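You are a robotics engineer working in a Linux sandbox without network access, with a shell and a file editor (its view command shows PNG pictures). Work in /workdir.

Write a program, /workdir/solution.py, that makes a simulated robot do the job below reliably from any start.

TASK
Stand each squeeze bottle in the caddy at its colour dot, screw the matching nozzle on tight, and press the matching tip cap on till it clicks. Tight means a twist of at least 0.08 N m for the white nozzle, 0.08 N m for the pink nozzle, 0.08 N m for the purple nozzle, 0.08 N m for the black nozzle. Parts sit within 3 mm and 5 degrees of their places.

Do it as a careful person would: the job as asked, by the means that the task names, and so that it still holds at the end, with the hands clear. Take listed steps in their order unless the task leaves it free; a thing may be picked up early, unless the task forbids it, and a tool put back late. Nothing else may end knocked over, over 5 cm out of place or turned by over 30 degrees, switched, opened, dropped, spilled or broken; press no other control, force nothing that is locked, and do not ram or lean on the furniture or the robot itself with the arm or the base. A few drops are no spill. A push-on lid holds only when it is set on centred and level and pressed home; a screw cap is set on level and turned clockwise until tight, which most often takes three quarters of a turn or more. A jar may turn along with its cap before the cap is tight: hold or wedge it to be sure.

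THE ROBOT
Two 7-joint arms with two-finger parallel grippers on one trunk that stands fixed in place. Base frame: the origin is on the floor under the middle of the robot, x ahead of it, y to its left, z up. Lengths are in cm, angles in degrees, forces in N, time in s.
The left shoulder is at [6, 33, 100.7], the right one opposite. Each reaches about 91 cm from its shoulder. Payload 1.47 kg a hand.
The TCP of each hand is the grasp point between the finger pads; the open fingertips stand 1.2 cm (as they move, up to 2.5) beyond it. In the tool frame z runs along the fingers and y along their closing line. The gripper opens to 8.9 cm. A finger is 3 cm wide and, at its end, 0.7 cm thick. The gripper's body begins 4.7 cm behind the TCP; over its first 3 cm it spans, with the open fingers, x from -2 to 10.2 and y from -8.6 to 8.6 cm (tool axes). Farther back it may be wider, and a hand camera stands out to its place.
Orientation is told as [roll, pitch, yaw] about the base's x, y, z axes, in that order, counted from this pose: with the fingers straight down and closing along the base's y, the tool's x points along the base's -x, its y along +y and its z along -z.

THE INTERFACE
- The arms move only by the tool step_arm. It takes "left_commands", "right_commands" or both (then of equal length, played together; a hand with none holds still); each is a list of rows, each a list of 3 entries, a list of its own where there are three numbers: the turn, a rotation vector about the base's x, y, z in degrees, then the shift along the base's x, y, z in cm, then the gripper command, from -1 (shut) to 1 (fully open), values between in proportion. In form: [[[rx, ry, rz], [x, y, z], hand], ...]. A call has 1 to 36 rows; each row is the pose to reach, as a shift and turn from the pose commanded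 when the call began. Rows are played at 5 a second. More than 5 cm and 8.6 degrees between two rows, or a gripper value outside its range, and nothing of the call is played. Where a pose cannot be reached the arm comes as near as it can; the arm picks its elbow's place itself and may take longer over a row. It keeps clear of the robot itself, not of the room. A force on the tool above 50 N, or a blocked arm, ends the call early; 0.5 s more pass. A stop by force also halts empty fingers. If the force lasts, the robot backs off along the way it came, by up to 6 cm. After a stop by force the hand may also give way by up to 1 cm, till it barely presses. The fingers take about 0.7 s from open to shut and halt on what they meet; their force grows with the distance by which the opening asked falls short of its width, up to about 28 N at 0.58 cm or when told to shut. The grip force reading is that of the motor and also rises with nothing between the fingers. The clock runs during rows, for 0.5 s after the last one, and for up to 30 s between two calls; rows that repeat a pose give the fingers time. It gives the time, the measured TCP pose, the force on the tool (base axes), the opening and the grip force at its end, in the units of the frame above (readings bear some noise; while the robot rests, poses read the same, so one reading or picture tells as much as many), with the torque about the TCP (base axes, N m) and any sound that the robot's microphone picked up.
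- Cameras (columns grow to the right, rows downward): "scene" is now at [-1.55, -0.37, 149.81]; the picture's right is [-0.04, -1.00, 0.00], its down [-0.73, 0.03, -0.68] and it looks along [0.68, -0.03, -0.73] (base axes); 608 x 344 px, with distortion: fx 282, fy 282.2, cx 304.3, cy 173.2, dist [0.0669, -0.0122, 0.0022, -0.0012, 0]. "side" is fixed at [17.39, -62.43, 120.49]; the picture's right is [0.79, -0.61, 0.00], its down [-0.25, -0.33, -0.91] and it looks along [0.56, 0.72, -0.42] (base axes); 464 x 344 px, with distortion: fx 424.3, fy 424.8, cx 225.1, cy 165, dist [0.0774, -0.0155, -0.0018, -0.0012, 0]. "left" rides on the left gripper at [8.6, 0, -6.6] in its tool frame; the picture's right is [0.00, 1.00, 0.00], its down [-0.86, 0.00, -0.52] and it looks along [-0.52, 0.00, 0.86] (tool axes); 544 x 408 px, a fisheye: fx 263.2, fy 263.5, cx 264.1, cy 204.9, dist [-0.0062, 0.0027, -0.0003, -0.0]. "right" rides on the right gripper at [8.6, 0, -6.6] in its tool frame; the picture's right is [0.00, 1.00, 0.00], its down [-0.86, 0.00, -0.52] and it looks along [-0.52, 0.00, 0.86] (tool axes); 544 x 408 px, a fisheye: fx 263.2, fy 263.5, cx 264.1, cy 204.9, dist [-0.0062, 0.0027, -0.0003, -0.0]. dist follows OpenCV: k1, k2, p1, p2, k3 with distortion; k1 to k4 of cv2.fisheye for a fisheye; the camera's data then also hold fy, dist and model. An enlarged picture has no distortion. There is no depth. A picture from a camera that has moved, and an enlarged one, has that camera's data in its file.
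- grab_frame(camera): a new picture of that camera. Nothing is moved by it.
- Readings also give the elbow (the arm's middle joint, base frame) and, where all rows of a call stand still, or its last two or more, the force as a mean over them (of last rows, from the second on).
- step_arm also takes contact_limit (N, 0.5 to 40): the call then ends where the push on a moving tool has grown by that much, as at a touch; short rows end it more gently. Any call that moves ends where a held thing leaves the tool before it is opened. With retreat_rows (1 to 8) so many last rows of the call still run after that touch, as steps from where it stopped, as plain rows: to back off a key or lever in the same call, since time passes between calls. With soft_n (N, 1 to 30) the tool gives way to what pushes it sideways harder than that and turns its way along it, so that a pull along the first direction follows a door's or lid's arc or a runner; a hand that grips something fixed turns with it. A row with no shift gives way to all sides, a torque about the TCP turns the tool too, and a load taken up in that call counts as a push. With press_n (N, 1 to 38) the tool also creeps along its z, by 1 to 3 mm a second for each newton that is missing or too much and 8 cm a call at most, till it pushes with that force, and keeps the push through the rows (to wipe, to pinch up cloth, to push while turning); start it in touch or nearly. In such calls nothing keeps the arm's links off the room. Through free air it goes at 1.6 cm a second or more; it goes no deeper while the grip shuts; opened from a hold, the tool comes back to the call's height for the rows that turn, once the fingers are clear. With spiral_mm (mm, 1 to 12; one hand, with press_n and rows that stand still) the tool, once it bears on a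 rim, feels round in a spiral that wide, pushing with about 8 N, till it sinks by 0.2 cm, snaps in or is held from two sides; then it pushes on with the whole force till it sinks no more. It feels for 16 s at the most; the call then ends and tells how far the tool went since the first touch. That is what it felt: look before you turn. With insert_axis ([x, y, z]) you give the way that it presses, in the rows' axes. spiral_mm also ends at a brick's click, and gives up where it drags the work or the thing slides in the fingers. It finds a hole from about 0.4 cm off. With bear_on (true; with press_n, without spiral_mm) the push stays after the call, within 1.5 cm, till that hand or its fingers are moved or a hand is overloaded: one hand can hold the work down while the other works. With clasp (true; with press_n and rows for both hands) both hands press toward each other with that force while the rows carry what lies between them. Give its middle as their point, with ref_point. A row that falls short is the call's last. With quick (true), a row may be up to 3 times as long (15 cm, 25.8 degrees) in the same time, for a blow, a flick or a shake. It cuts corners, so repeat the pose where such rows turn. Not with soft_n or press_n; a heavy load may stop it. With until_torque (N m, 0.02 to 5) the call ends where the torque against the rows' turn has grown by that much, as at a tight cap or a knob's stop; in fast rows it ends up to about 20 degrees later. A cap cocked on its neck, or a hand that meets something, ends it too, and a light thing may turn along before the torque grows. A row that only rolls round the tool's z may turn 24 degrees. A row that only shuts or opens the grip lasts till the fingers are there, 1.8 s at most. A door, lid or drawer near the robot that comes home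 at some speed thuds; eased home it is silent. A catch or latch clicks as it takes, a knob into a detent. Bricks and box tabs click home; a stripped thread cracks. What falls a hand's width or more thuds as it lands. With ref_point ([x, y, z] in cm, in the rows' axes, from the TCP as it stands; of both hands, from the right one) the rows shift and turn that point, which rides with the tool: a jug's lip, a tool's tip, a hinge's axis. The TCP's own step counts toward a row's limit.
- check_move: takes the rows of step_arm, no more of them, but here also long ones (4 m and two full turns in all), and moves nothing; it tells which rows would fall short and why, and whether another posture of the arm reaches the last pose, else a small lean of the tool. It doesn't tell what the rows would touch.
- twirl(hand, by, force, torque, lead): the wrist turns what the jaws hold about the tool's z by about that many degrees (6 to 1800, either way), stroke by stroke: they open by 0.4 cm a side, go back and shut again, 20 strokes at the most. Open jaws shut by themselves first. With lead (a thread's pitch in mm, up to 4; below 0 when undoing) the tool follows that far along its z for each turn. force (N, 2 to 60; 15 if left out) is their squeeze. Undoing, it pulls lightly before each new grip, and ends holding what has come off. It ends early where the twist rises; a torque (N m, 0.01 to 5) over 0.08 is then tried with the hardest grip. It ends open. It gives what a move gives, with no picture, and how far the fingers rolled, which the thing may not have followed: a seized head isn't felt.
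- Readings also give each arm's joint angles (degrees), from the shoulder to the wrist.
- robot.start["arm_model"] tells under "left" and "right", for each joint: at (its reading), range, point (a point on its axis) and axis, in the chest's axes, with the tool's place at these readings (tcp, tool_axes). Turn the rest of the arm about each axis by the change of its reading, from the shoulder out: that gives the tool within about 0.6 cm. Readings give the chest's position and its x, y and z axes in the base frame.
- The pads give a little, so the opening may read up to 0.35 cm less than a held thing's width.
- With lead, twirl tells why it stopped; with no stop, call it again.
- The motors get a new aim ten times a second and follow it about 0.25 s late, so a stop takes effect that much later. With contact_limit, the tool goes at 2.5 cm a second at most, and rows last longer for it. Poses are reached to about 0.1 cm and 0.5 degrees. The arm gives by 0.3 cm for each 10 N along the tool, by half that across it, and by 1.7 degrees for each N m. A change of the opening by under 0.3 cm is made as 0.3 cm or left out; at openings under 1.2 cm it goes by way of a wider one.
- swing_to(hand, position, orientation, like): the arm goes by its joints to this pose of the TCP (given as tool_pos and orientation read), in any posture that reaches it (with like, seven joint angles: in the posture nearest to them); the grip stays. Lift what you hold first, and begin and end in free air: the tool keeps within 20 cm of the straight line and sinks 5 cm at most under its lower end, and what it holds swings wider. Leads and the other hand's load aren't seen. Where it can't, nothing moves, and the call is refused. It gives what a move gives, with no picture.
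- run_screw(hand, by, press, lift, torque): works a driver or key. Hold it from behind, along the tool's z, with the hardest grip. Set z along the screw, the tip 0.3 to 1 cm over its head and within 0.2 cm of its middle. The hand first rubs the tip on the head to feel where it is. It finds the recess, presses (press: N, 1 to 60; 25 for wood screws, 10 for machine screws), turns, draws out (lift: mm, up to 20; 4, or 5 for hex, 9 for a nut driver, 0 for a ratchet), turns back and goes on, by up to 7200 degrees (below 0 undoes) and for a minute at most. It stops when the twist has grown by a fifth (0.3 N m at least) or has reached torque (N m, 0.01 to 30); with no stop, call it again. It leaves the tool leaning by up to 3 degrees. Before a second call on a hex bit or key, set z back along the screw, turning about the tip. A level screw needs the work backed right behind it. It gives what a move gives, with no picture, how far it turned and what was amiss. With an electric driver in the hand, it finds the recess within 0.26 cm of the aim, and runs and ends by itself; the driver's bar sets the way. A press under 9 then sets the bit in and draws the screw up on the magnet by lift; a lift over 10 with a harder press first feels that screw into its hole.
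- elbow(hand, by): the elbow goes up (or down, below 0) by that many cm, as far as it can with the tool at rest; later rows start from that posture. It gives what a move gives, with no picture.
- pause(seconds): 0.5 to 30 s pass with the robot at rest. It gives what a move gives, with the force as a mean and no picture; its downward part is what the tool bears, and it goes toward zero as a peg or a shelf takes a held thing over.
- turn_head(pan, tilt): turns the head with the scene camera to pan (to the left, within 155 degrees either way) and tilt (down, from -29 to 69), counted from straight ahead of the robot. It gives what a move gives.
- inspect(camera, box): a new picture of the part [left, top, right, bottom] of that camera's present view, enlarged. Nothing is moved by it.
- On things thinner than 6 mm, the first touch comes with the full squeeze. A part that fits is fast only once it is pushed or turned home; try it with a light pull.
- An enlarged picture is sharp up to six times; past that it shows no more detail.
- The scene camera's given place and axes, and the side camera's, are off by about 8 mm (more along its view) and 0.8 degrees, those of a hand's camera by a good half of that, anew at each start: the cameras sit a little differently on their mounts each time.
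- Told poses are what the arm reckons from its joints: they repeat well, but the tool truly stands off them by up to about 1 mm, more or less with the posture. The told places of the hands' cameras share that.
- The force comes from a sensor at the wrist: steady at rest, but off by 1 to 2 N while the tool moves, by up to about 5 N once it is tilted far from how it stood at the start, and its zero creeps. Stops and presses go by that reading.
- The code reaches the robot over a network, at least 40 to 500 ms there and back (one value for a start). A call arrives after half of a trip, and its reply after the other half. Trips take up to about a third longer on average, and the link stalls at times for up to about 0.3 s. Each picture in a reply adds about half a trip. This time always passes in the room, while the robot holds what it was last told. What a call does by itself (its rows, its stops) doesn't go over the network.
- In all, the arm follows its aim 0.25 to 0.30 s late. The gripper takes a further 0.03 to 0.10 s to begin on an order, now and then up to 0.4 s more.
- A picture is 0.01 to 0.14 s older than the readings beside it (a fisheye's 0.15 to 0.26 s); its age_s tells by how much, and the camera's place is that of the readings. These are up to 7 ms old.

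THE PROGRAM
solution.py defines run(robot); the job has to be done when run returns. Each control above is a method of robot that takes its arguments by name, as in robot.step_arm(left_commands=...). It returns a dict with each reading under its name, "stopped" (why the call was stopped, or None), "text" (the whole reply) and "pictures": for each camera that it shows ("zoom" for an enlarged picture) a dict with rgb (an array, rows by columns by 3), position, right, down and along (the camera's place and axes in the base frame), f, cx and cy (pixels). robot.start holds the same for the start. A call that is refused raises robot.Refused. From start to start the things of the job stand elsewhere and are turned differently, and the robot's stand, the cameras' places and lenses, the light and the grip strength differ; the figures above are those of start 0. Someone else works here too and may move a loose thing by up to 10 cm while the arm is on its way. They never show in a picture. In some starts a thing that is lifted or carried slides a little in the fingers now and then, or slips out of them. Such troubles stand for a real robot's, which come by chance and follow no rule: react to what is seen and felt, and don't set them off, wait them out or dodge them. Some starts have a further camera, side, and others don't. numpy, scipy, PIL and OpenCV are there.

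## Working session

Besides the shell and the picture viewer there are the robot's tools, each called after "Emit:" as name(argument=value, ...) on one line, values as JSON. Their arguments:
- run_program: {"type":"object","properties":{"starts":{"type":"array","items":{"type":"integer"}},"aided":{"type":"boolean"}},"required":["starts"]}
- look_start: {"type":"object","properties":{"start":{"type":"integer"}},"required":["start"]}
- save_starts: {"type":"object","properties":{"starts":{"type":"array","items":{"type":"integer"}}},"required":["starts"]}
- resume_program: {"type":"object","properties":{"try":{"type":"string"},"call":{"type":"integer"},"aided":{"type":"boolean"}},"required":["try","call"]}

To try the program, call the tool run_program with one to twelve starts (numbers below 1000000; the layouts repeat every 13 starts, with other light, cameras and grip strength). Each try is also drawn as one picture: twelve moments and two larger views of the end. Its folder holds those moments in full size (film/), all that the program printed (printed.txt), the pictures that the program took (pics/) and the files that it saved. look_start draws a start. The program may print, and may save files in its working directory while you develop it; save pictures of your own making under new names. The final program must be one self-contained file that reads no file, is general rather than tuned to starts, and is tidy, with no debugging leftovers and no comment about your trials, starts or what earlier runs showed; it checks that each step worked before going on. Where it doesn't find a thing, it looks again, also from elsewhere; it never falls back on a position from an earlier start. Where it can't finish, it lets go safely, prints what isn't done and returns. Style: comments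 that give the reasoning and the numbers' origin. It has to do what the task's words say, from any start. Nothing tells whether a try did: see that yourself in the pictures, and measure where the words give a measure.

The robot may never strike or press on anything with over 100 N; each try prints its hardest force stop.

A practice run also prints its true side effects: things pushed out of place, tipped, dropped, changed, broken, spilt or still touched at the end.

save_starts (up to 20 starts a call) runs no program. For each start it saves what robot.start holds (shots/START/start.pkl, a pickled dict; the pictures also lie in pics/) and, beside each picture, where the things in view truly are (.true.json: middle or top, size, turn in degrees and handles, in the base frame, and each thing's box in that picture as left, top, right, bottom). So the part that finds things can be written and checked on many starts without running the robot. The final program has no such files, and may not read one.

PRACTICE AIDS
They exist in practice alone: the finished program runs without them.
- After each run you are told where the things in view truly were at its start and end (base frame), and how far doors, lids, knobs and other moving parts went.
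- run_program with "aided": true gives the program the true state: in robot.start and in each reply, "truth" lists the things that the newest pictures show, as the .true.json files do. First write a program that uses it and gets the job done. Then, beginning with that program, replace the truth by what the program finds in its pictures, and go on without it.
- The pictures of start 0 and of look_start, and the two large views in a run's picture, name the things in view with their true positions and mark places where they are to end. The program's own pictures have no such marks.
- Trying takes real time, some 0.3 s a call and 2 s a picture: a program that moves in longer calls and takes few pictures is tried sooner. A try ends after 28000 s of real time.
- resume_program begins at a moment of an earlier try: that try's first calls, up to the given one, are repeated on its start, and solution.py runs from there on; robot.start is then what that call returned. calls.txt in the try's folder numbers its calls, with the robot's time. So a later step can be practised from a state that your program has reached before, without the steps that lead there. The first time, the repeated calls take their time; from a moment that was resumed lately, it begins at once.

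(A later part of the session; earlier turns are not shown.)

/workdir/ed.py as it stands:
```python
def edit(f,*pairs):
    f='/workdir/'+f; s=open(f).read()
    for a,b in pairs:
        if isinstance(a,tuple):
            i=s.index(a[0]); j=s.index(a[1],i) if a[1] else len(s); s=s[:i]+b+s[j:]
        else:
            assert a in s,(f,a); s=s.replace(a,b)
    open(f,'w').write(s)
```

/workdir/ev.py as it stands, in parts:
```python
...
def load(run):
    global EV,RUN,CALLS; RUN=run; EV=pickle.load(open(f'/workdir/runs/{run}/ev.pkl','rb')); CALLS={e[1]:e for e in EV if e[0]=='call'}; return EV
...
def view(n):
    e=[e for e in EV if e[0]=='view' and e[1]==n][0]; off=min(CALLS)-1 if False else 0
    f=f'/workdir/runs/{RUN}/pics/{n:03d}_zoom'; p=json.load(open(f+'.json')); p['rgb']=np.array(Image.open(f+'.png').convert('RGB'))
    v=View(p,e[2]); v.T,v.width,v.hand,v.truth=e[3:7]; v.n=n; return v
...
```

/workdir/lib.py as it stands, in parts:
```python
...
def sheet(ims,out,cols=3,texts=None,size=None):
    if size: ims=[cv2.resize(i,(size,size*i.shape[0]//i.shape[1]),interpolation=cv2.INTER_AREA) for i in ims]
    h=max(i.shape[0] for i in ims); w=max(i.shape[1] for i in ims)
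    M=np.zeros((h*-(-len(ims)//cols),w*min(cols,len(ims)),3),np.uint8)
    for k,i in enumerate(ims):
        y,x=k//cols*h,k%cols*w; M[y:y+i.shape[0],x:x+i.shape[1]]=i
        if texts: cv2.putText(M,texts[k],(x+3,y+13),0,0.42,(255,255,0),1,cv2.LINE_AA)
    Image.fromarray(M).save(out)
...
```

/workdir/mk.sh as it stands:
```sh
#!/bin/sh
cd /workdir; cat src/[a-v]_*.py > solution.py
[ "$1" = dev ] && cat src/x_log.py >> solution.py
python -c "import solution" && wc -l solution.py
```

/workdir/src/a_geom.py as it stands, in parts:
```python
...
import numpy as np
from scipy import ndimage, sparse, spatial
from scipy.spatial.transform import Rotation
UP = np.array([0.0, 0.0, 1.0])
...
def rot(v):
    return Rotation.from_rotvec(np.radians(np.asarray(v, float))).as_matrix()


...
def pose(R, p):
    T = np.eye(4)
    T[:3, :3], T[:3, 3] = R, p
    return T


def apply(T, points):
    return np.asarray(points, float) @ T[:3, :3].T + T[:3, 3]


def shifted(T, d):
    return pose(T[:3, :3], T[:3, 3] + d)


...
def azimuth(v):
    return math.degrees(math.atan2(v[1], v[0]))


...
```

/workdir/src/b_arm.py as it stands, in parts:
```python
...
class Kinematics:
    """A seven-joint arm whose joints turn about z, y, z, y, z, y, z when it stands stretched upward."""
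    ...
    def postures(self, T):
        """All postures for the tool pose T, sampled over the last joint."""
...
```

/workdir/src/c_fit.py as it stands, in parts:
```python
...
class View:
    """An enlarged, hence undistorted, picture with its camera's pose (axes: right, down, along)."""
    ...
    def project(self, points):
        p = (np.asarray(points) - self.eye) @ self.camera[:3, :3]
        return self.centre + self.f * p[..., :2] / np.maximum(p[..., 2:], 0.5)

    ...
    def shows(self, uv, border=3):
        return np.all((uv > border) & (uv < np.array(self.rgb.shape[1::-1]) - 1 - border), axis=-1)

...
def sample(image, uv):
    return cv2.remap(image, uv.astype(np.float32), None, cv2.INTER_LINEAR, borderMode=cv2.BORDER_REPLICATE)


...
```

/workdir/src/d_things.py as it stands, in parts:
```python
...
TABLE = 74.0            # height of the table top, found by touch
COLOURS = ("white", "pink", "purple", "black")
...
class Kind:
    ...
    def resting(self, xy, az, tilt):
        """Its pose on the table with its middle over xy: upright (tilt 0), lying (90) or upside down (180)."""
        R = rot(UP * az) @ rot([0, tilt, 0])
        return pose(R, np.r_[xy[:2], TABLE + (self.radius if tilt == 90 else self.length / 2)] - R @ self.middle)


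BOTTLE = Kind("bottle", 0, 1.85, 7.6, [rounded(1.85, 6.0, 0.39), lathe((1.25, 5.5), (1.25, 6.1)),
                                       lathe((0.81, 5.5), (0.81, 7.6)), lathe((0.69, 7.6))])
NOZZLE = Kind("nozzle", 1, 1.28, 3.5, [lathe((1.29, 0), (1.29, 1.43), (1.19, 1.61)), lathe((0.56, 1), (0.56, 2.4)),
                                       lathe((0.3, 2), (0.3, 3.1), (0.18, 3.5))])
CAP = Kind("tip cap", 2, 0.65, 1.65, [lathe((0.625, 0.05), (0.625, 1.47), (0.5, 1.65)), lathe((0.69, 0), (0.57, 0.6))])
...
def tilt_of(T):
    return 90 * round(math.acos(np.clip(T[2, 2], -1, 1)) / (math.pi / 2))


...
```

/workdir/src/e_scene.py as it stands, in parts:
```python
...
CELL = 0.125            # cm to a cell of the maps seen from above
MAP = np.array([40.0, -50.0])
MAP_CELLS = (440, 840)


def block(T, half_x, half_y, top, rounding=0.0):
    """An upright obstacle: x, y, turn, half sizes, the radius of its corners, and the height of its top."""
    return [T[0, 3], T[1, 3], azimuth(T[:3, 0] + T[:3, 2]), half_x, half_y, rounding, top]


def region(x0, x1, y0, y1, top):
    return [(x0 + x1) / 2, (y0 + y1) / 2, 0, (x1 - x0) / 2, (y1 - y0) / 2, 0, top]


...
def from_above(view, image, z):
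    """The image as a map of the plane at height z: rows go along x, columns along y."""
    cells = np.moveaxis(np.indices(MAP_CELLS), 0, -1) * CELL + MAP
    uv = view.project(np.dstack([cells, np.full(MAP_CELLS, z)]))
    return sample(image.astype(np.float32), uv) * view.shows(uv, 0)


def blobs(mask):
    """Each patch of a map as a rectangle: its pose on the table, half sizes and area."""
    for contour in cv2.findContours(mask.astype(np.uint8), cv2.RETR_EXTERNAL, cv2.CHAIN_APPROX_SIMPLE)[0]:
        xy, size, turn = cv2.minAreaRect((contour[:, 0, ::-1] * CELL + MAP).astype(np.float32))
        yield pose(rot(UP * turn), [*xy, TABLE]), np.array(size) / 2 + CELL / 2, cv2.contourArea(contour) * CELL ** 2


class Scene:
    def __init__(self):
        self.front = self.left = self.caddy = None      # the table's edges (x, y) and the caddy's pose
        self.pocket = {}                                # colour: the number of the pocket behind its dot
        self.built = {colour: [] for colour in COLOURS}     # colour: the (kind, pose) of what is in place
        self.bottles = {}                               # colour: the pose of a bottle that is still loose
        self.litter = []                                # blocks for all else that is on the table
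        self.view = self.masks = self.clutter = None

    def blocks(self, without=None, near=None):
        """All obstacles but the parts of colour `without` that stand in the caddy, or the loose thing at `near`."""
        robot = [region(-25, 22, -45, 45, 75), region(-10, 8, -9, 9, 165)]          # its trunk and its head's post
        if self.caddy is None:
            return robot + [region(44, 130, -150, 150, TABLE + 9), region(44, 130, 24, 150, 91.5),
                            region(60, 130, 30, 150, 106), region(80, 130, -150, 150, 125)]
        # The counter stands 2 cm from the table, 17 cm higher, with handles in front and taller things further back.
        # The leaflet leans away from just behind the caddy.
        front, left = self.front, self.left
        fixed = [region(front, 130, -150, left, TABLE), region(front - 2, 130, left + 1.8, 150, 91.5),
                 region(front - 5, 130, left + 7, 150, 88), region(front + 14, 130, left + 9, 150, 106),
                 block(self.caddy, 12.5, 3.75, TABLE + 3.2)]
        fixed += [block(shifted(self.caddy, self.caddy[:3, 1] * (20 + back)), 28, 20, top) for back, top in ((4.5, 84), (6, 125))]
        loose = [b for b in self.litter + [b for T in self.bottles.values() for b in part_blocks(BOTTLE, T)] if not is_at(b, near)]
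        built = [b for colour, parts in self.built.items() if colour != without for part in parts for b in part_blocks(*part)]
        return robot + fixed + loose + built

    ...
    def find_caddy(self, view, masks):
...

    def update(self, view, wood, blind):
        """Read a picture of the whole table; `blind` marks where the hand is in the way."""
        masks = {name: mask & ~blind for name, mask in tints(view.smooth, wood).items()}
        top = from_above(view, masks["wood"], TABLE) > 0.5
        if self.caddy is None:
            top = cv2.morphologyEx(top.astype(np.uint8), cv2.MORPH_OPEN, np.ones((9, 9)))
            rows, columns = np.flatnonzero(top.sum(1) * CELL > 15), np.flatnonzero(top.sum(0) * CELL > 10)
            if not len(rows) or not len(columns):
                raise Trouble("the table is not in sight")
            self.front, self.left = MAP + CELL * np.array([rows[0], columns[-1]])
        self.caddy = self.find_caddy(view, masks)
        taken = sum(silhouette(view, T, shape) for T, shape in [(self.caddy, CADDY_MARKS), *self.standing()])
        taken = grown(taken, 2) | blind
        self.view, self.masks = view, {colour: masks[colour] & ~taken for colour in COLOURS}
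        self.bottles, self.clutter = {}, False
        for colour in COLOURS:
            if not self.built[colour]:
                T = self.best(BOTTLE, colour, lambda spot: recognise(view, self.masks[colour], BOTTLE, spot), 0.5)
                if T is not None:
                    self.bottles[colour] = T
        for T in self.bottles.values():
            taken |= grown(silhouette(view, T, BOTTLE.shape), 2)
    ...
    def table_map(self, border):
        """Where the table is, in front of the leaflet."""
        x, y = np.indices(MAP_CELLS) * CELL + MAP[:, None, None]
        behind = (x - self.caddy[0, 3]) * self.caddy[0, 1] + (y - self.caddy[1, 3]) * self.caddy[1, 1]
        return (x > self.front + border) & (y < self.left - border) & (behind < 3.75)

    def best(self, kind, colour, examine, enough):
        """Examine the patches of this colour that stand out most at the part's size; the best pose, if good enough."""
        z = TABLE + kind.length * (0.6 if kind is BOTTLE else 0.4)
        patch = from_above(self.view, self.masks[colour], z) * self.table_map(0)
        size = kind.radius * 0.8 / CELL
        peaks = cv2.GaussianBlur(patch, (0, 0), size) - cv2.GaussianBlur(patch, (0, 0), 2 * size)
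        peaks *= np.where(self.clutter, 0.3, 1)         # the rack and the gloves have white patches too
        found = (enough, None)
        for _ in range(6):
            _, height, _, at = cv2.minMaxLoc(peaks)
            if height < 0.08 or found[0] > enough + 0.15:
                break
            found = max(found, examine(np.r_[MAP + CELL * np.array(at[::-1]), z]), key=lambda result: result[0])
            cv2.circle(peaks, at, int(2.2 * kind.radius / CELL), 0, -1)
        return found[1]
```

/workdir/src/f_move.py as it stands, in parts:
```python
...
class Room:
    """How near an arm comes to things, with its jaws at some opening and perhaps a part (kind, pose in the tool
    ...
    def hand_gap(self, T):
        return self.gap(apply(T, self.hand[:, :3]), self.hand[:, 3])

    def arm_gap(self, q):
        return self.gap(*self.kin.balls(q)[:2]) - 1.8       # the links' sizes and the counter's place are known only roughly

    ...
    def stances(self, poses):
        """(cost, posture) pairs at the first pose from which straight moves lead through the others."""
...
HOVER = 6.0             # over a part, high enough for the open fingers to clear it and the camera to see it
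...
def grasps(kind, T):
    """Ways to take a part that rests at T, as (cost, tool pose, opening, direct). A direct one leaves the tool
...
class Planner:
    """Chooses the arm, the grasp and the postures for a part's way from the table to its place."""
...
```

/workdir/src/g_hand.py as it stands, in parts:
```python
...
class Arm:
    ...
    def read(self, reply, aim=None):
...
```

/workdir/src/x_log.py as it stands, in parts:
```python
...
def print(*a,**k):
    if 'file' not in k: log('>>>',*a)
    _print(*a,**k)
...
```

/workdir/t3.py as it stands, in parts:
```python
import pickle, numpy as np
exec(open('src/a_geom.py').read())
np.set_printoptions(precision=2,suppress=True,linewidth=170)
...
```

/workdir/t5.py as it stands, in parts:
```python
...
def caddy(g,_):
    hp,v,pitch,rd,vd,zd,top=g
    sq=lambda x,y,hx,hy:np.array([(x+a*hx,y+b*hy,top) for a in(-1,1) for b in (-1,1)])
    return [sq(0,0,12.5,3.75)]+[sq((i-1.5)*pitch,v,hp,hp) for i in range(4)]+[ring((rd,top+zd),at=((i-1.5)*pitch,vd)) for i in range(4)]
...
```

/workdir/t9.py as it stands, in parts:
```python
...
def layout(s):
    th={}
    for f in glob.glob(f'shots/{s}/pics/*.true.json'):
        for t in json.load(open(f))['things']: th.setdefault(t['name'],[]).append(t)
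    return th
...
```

```bash
cd /workdir && cat > t12.py <<'E'
exec(open('t9.py').read().split("def sim")[0])
s=int(sys.argv[1]); st=pickle.load(open(f'shots/{s}/start.pkl','rb')); th=layout(s)
kins={h:Kinematics(st,h) for h in ('right','left')}; sc=Scene(); cup=max(th['green dosing cup'],key=lambda t:t['centre'][1])['centre']
sc.front=cup[0]-6.2; sc.left=cup[1]+52.3; c=th['bottle caddy'][0]; sc.caddy=pose(rot(UP*c['yaw']),[*c['centre'][:2],74]); sc.pocket=dict(zip(COLOURS,range(4)))
print('front',sc.front,'left',sc.left,'caddy',c['centre'],c['yaw'])
for n in ('squeeze bottle','nozzle','tip cap'):
    for col in COLOURS:
        t=th[f'{col} {n}'][0]; print(col,n,t['centre'],t['yaw'],t['tilt'])
E
OMP_NUM_THREADS=1 python t12.py 5; ls shots/5/pics
```

```text
front 48.0 left 32.5 caddy [76.7, 5.0, 75.6] -86.0
white squeeze bottle [67.6, -4.3, 77.8] -92.0 0
pink squeeze bottle [76.5, 26.2, 77.8] 168.0 0
purple squeeze bottle [64.4, -14.1, 77.8] 17.0 0
black squeeze bottle [58.9, 25.4, 77.8] 154.0 0
white nozzle [59.8, 9.3, 75.7] 171.0 0
pink nozzle [59.4, 3.4, 75.7] 170.0 0
purple nozzle [60.4, 15.8, 75.3] 83.0 90
black nozzle [67.9, 12.4, 75.3] 110.0 90
white tip cap [54.7, 5.9, 74.7] -25.0 90
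pink tip cap [64.5, 22.8, 74.7] -149.0 90
purple tip cap [57.1, -3.7, 74.7] -52.0 90
black tip cap [53.5, 2.1, 74.7] -1.0 90
000_left.json
000_left.png
000_left.true.json
000_right.json
000_right.png
000_right.true.json
000_scene.json
000_scene.png
000_scene.true.json
000_side.json
000_side.png
000_side.true.json
```

```bash
cd /workdir && cat >> t12.py <<'E'
fixed=[region(cup[0]-2.5,cup[0]+2.5,-90,cup[1]+2.5,78.7),region(cup[0]+4.5,cup[0]+11,-90,cup[1]-1,78.7),region(cup[0]+13,cup[0]+36,-90,cup[1]-.5,78.7)]
parts={}
for k,n in ((BOTTLE,'squeeze bottle'),(NOZZLE,'nozzle'),(CAP,'tip cap')):
    for col in COLOURS:
        t=th[f'{col} {n}'][0]; parts[k,col]=k.resting(t['centre'],t['yaw'],0 if t['tilt']<45 else 90)
sc.bottles={'pink':parts[BOTTLE,'pink']}
sc.litter=fixed+[block(shifted(T,T[:3,:3]@k.middle),(k.length/2 if tilt_of(T)==90 else k.radius)+.3,k.radius+.3,74+(3.6 if k is NOZZLE else 1.7),.6) for (k,c),T in parts.items() if k is not BOTTLE]
T=parts[BOTTLE,'pink']; bl=sc.blocks(near=apply(T,BOTTLE.middle)); P=Planner(sc,kins)
for cost,tool,op,direct in grasps(BOTTLE,T):
    if op<5: continue
    for h in kins:
        room=Room(kins[h],bl,op); poses=[shifted(tool,UP*HOVER),shifted(tool,UP*2),tool]
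        q=kins[h].postures(tool)
        if len(q): print(h,'%.0f'%cost,'az %.0f lean %.0f'%(azimuth(tool[:3,0]+tool[:3,2]),math.degrees(math.acos(-tool[2,2]))),'hand %.1f'%min(room.hand_gap(p) for p in poses),len(q),'arm %.1f'%room.arm_gap(q).max(),len(room.stances(poses)))
E
OMP_NUM_THREADS=1 python t12.py 5 | tail -n +14
```

```text
left 1 az -12 lean 48 hand 0.0 149 arm -0.9 0
left 4 az 78 lean 48 hand -2.1 16 arm 2.7 0
left 5 az -12 lean 38 hand -0.3 76 arm 0.9 0
left 5 az -12 lean 58 hand -0.4 120 arm -2.7 0
left 8 az 78 lean 38 hand -1.7 18 arm 1.9 0
left 9 az -12 lean 48 hand 0.0 150 arm -0.5 0
left 9 az -12 lean 68 hand -0.7 47 arm -3.6 0
left 10 az -12 lean 25 hand -3.1 33 arm 3.1 0
left 12 az 78 lean 48 hand -1.5 17 arm 2.7 0
left 13 az -12 lean 38 hand -0.3 73 arm 1.5 0
left 13 az -12 lean 58 hand -0.4 122 arm -2.1 0
left 13 az 78 lean 25 hand -2.0 17 arm 0.7 0
left 16 az 78 lean 38 hand -1.5 18 arm 1.9 0
left 16 az 78 lean 58 hand -2.0 5 arm 3.4 0
left 17 az -12 lean 68 hand -0.7 55 arm -3.6 0
left 18 az -12 lean 25 hand -3.1 34 arm 3.7 0
left 20 az -12 lean 0 hand -6.6 14 arm -1.9 0
left 21 az 78 lean 25 hand -1.7 17 arm 0.7 0
left 23 az 78 lean 0 hand -3.4 14 arm -1.9 0
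left 24 az -102 lean 0 hand -2.1 14 arm -1.9 0Traceback (most recent call last):
  File "/workdir/t12.py", line 22, in <module>
    if len(q): print(h,'%.0f'%cost,'az %.0f lean %.0f'%(azimuth(tool[:3,0]+tool[:3,2]),math.degrees(math.acos(-tool[2,2]))),'hand %.1f'%min(room.hand_gap(p) for p in poses),len(q),'arm %.1f'%room.arm_gap(q).max(),len(room.stances(poses)))
                                                                                                    ~~~~~~~~~^^^^^^^^^^^^
ValueError: math domain error
```

View /workdir/shots/5/pics/000_scene.png

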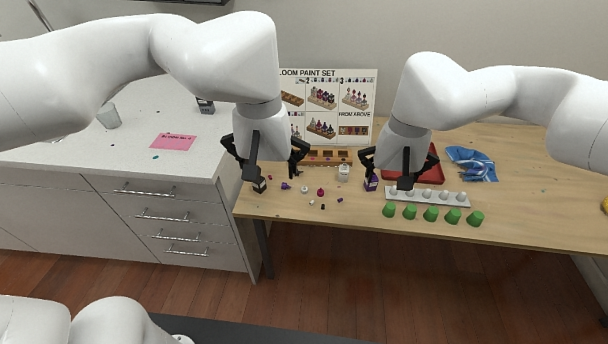

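```bash
cd /workdir && cat > t13.py <<'E'
exec(open('t9.py').read().split("def sim")[0])
for s in range(13):
    th=layout(s); c=th['bottle caddy'][0]
    if s==0: print(list(th))
    cup=max(th['green dosing cup'],key=lambda t:t['centre'][1])['centre']
    print(s,'front %.1f left %.1f'%(cup[0]-6.2,cup[1]+52.3),c['centre'],c['yaw'],[(n,{k:v for k,v in t[0].items() if k not in('name','box')}) for n,t in th.items() if 'leaf' in n or 'card' in n or 'sheet' in n or 'instr' in n])
E
OMP_NUM_THREADS=1 python t13.py | cut -c1-400
```

```text
['bottle caddy', 'white squeeze bottle', 'pink squeeze bottle', 'purple squeeze bottle', 'black squeeze bottle', 'white nozzle', 'white tip cap', 'pink nozzle', 'pink tip cap', 'purple nozzle', 'purple tip cap', 'black nozzle', 'black tip cap', 'green dosing cup']
0 front 48.0 left 22.5 [80.0, 0.0, 75.6] -82.0 []
1 front 48.0 left 37.5 [79.2, 10.0, 75.6] -87.0 []
2 front 48.0 left 37.5 [78.8, 9.7, 75.6] -86.0 []
3 front 48.0 left 42.5 [80.6, 17.7, 75.6] -86.0 [('label card', {'centre': [62.0, 63.0, 91.1], 'size': [12.7, 7.6, 0.2], 'yaw': -90.0, 'tilt': 0, 'foot_top_z': [90.9, 91.3]})]
4 front 53.0 left 27.5 [81.8, 4.3, 75.6] -91.0 [('label card', {'centre': [67.0, 48.0, 91.1], 'size': [12.7, 7.6, 0.2], 'yaw': -90.0, 'tilt': 0, 'foot_top_z': [90.9, 91.3]})]
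5 front 48.0 left 32.5 [76.7, 5.0, 75.6] -86.0 []
6 front 48.0 left 22.5 [77.3, -3.1, 75.6] -91.0 [('label card', {'centre': [62.0, 43.0, 91.1], 'size': [12.7, 7.6, 0.2], 'yaw': -90.0, 'tilt': 0, 'foot_top_z': [90.9, 91.3]})]
7 front 48.0 left 22.5 [79.5, -3.2, 75.6] -97.0 [('label card', {'centre': [62.0, 43.0, 91.1], 'size': [12.7, 7.6, 0.2], 'yaw': -90.0, 'tilt': 0, 'foot_top_z': [90.9, 91.3]})]
8 front 53.0 left 32.5 [82.7, 4.0, 75.6] -81.0 [('label card', {'centre': [67.0, 53.0, 91.1], 'size': [12.7, 7.6, 0.2], 'yaw': -90.0, 'tilt': 0, 'foot_top_z': [90.9, 91.3]})]
9 front 48.0 left 32.5 [78.6, 5.9, 75.6] -97.0 [('label card', {'centre': [62.0, 53.0, 91.1], 'size': [12.7, 7.6, 0.2], 'yaw': -90.0, 'tilt': 0, 'foot_top_z': [90.9, 91.3]})]
10 front 48.0 left 32.5 [76.9, 11.7, 75.6] -88.0 [('label card', {'centre': [62.0, 53.0, 91.1], 'size': [12.7, 7.6, 0.2], 'yaw': -90.0, 'tilt': 0, 'foot_top_z': [90.9, 91.3]})]
11 front 48.0 left 32.5 [76.9, 4.3, 75.6] -99.0 []
12 front 48.0 left 27.5 [78.0, 5.9, 75.6] -96.0 [('label card', {'centre': [62.0, 48.0, 91.1], 'size': [12.7, 7.6, 0.2], 'yaw': -90.0, 'tilt': 0, 'foot_top_z': [90.9, 91.3]})]
```

```bash
cd /workdir && ls runs; cat t8.py; ls runs/013_start5 runs/013_start5/pics
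```

```text
002_start1
003_start0
004_start0
005_start0
006_start0
007_start0
008_start0
009_start0
010_start0
011_start0
012_start0
013_start0
013_start1
013_start2
013_start3
013_start4
013_start5
014_start0
014_start2
014_start3
015_start0
016_start1
016_start2
exec(open('lib.py').read())
mounts=pickle.load(open('mounts.pkl','rb')); ims=[]
def drawscene(sc,s=1.5):
    v=sc.view; im=draw(v,[(sc.caddy,CADDY_MARKS,())]+[(T,BOTTLE.shape,()) for T in sc.bottles.values()],s=s)
    for x,y,a,hx,hy,r,top in sc.litter+[region(sc.front,85,-30,sc.left,0)]:
        P=apply(pose(rot(UP*a),[x,y,74]),[(hx,hy,0),(-hx,hy,0),(-hx,-hy,0),(hx,-hy,0)])
        cv2.polylines(im,[(v.project(P)*s).astype(np.int32)],True,(0,255,255) if top<76 else (0,0,255) if top<78 else (255,0,0),1)
    return im
if __name__=='__main__':
  for s in range(6):
    d=pickle.load(open(f'runs/013_start{s}/data.pkl','rb'))
    sh=[x for x in d['shots'] if x['tag']=='survey'][0]; v=View(sh['pic'],sh['T']@mounts[(f'013_start{s}','right')])
    wood=np.median(v.rgb[200:330,200:400].reshape(-1,3),0)
    blind=grown(silhouette(v,sh['T'],finger_shape(8.88)+knuckles(8.88)),3)
    sc=Scene(); t=time.time(); sc.update(v,wood,blind); tr={t['name']:t for t in sh['truth']}
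    print(s,'%.1fs'%(time.time()-t),sc.front,sc.left,sc.pocket,sc.caddy[:2,3]-tr['bottle caddy']['centre'][:2])
    for c in COLOURS:
        t=tr.get(c+' squeeze bottle'); T=sc.bottles.get(c)
        print('   ',c,None if T is None else (T[:2,3]-t['centre'][:2],round(wrap(azimuth(T[:3,0])-t['yaw'],90),1)),[round(recognise(v,tints(v.smooth,wood)[c],BOTTLE,T[:3,3]+UP*4)[0],2)] if T is not None else '',end=' ')
        print()
    ims.append(drawscene(sc,1))
  sheet(ims,'v/m.png',3)
runs/013_start5:
calls.txt
data.pkl
film
film.png
pics
printed.txt
solution.py

runs/013_start5/pics:
000_left.json
000_left.png
000_right.json
000_right.png
000_scene.json
000_scene.png
000_side.json
000_side.png
011_right.json
011_right.png
012_zoom.json
012_zoom.png
013_zoom.json
013_zoom.png
014_zoom.json
014_zoom.png
018_zoom.json
018_zoom.png
021_zoom.json
021_zoom.png
030_left.json
030_left.png
031_zoom.json
031_zoom.png
032_zoom.json
032_zoom.png
036_zoom.json
036_zoom.png
039_zoom.json
039_zoom.png
```

```bash
cd /workdir && cat > t14.py <<'E'
exec(open('lib.py').read())
mounts=pickle.load(open('mounts.pkl','rb')); ims=[]
for s in range(6):
    d=pickle.load(open(f'runs/013_start{s}/data.pkl','rb'))
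    sh=[x for x in d['shots'] if x['tag']=='survey'][0]; v=View(sh['pic'],sh['T']@mounts[(f'013_start{s}','right')])
    cells=np.moveaxis(np.indices((400,480)),0,-1)*.15+[44,-25]
    uv=v.project(np.dstack([cells,np.full((400,480),74.)])); im=(sample(v.rgb,uv)*v.shows(uv,0)[...,None]).astype(np.uint8)
    for x in range(50,100,10): im[int((x-44)/.15),::4]=(0,255,0)
    for y in range(-20,45,10): im[::4,int((y+25)/.15)]=(0,255,0)
    ims.append(np.ascontiguousarray(im[::-1,::-1]))
sheet(ims,'v/m.png',3)
E
OMP_NUM_THREADS=1 python t14.py
```

```text
(no output)
```

View /workdir/v/m.png

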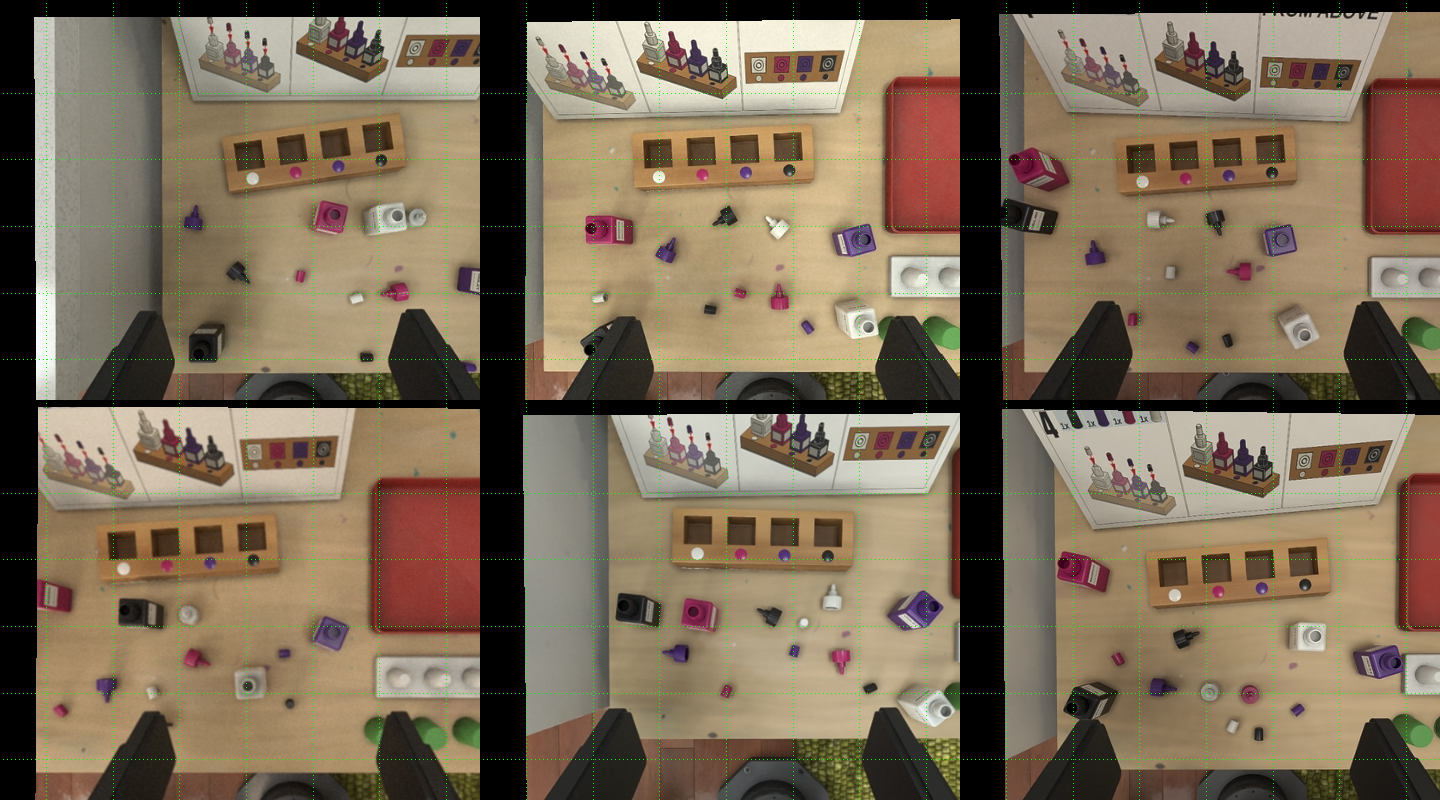

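```bash
cd /workdir && cat > /tmp/e.py <<'E'
import sys; sys.path.insert(0,'/workdir')
from ed import edit
edit('src/a_geom.py',("from scipy import ndimage, sparse, spatial","from scipy import ndimage, sparse, spatial, stats"))
edit('src/e_scene.py',
("""MAP_CELLS = (440, 840)
""","""MAP_CELLS = (440, 840)
MAP_X, MAP_Y = np.indices(MAP_CELLS) * CELL + MAP[:, None, None]
"""),
("""    cells = np.moveaxis(np.indices(MAP_CELLS), 0, -1) * CELL + MAP
    uv = view.project(np.dstack([cells, np.full(MAP_CELLS, z)]))
""","""    uv = view.project(np.dstack([MAP_X, MAP_Y, np.full(MAP_CELLS, z)]))
"""),
("""def blobs(mask):""","""def beyond(T):
    \"\"\"A map of how far each place lies along the y axis of T.\"\"\"
    return (MAP_X - T[0, 3]) * T[0, 1] + (MAP_Y - T[1, 3]) * T[1, 1]


def blobs(mask):"""),
("""        self.pocket = {}  ""","""        self.leaflet = None                             # a pose on the line where it stands, with y pointing into it
        self.pocket = {}  """),
("""        if self.caddy is None:
            return robot""","""        if self.leaflet is None:
            return robot"""),
("""        # The leaflet leans away from just behind the caddy.
""","""        # The leaflet leans backward.
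"""),
("""block(shifted(self.caddy, self.caddy[:3, 1] * (20 + back)), 28, 20, top) for back, top in ((4.5, 84), (6, 125))]""",
 """block(shifted(self.leaflet, self.leaflet[:3, 1] * (20 + back)), 28, 20, top) for back, top in ((-0.8, 84), (0.8, 125))]"""),
("""    def update(self, view""","""    def find_leaflet(self, view, masks):
        \"\"\"Its foot is where the white begins behind the caddy. If that is not seen, take it to be right behind.\"\"\"
        white = (from_above(view, masks["white"], TABLE) > 0.5) & (beyond(self.caddy) > 3.75) & (np.abs(MAP_Y - self.caddy[1, 3]) < 13)
        columns = np.flatnonzero(white.any(0))
        if len(columns) * CELL < 15:
            return shifted(self.caddy, self.caddy[:3, 1] * 5)
        y, x = MAP_Y[0, columns], MAP_X[white.argmax(0)[columns], 0]
        slope = stats.theilslopes(x, y)[0]
        return pose(rot(UP * azimuth([-slope, -1])), [np.percentile(x - slope * (y - y.mean()), 20), y.mean(), TABLE])

    def update(self, view"""),
("""        self.caddy = self.find_caddy(view, masks)
""","""        self.caddy = self.find_caddy(view, masks)
        if self.leaflet is None:
            self.leaflet = self.find_leaflet(view, masks)
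"""),
(("""        x, y = np.indices(MAP_CELLS) * CELL + MAP[:, None, None]
        behind""","""
    def best("""),"""        return (MAP_X > self.front + border) & (MAP_Y < self.left - border) & (beyond(self.leaflet) < -1)
"""))
edit('t8.py',("    for c in COLOURS:\n","    print('leaflet',sc.leaflet[:2,3],azimuth(sc.leaflet[:3,1]))\n    for c in []:\n"),
("    return im\n","    P=v.project(apply(sc.leaflet,[(-20,0,0),(20,0,0)])); cv2.polylines(im,[(P*s).astype(np.int32)],False,(255,0,255),1)\n    return im\n"))
edit('t9.py',("sc.pocket=dict(zip(COLOURS,range(4)))","sc.pocket=dict(zip(COLOURS,range(4))); sc.leaflet=pose(rot(UP*-90),[c['centre'][0]+7,c['centre'][1],74])"))
E
python /tmp/e.py && OMP_NUM_THREADS=1 python t8.py && (OMP_NUM_THREADS=1 timeout 500 python t9.py 0 5 & OMP_NUM_THREADS=1 timeout 500 python t9.py 0 6; wait)
```

```text
0 1.9s 48.0 22.625 {'white': 0, 'pink': 1, 'purple': 2, 'black': 3} [0.04 0.15]
leaflet [88.88  0.19] 1.2722218725854067e-14
1 2.3s 48.125 37.375 {'white': 0, 'pink': 1, 'purple': 2, 'black': 3} [0.27 0.05]
leaflet [86.59 10.06] 1.3169124057932533
2 2.3s 48.0 37.25 {'white': 0, 'pink': 1, 'purple': 2, 'black': 3} [ 0.15 -0.06]
leaflet [86.46  9.69] -2.04540848888723
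3 2.8s 48.0 41.375 {'white': 0, 'pink': 1, 'purple': 2, 'black': 3} [0.21 0.11]
leaflet [88.25 17.81] 2.174744114610056
4 1.7s 53.125 27.75 {'white': 0, 'pink': 1, 'purple': 2, 'black': 3} [0.27 0.18]
leaflet [89.6   4.44] 0.5906572146466771
5 1.5s 48.5 32.75 {'white': 0, 'pink': 1, 'purple': 2, 'black': 3} [0.51 0.1 ]
leaflet [86.46  5.06] 5.051689343762429
5 22s pub:r9/l48/5,3 whb:r10/l58/2,1 blb:r13/l58/4,2^2 pib:l26/l38/4,2 whn:l4/l48/2,2 [l l48 60>70 4] pin:l4/l48/3,2 [l l48 45>70 1] bln:l10/l78/4,4^2 [l l48 0>70 6] pun:l12/l78/3,4 [l l48 30>70 3] wht:r19/l90/3,4 put:r22/l90/9,9 pit:l24/l90/3,4 blt:l20/l90/13,9
6 23s pub:r4/l48/3,2 pib:r5/l48/2,2 whb:r6/l48/3,2 blb:r9/l48/3,2 pin:r12/l78/3,5 [r l48 75>70 9] whn:r17/l60/5,4 [r l48 60>70 3] pun:r21/l78/4,5 [r l48 75>70 10] bln:l35/l78/4,6 [r l48 75>70 4] wht:r12/l90/7,5 put:r17/l90/5,5 pit:l18/l90/4,3 blt:l11/l90/4,4
```

View /workdir/v/m.png

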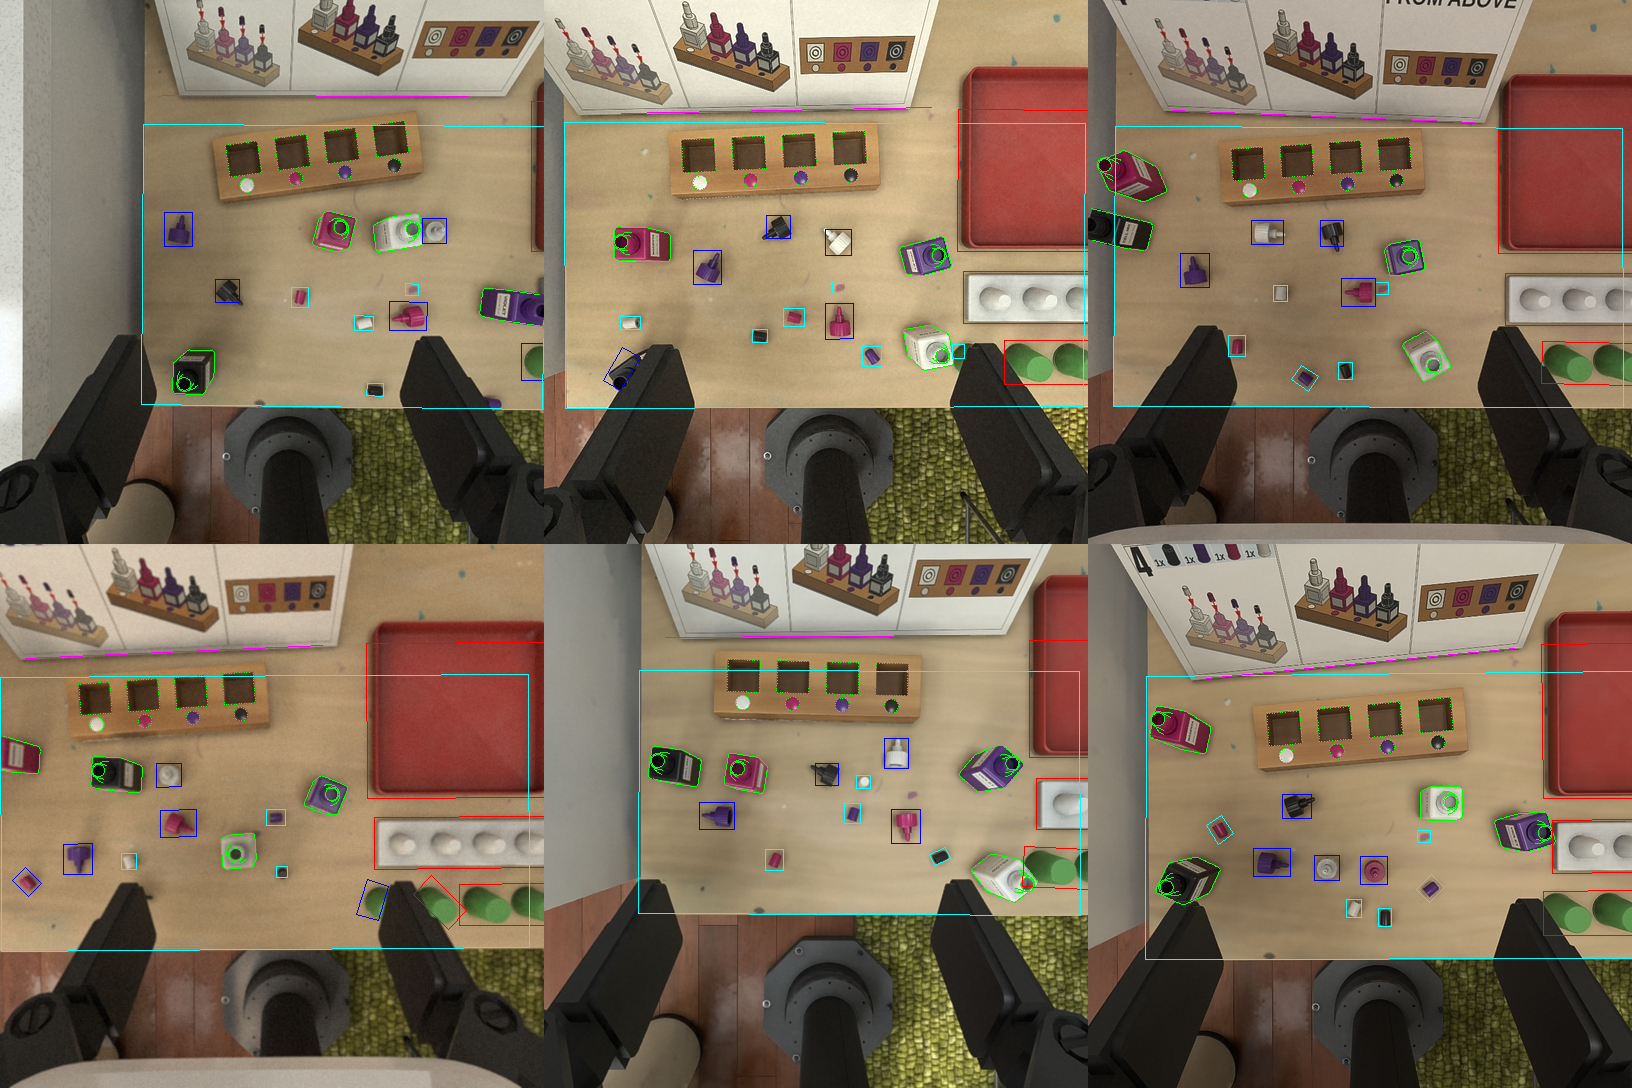

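```bash
cd /workdir && echo "1400 2700" > limit.txt && ./mk.sh dev
```

```text
1589 solution.py
```

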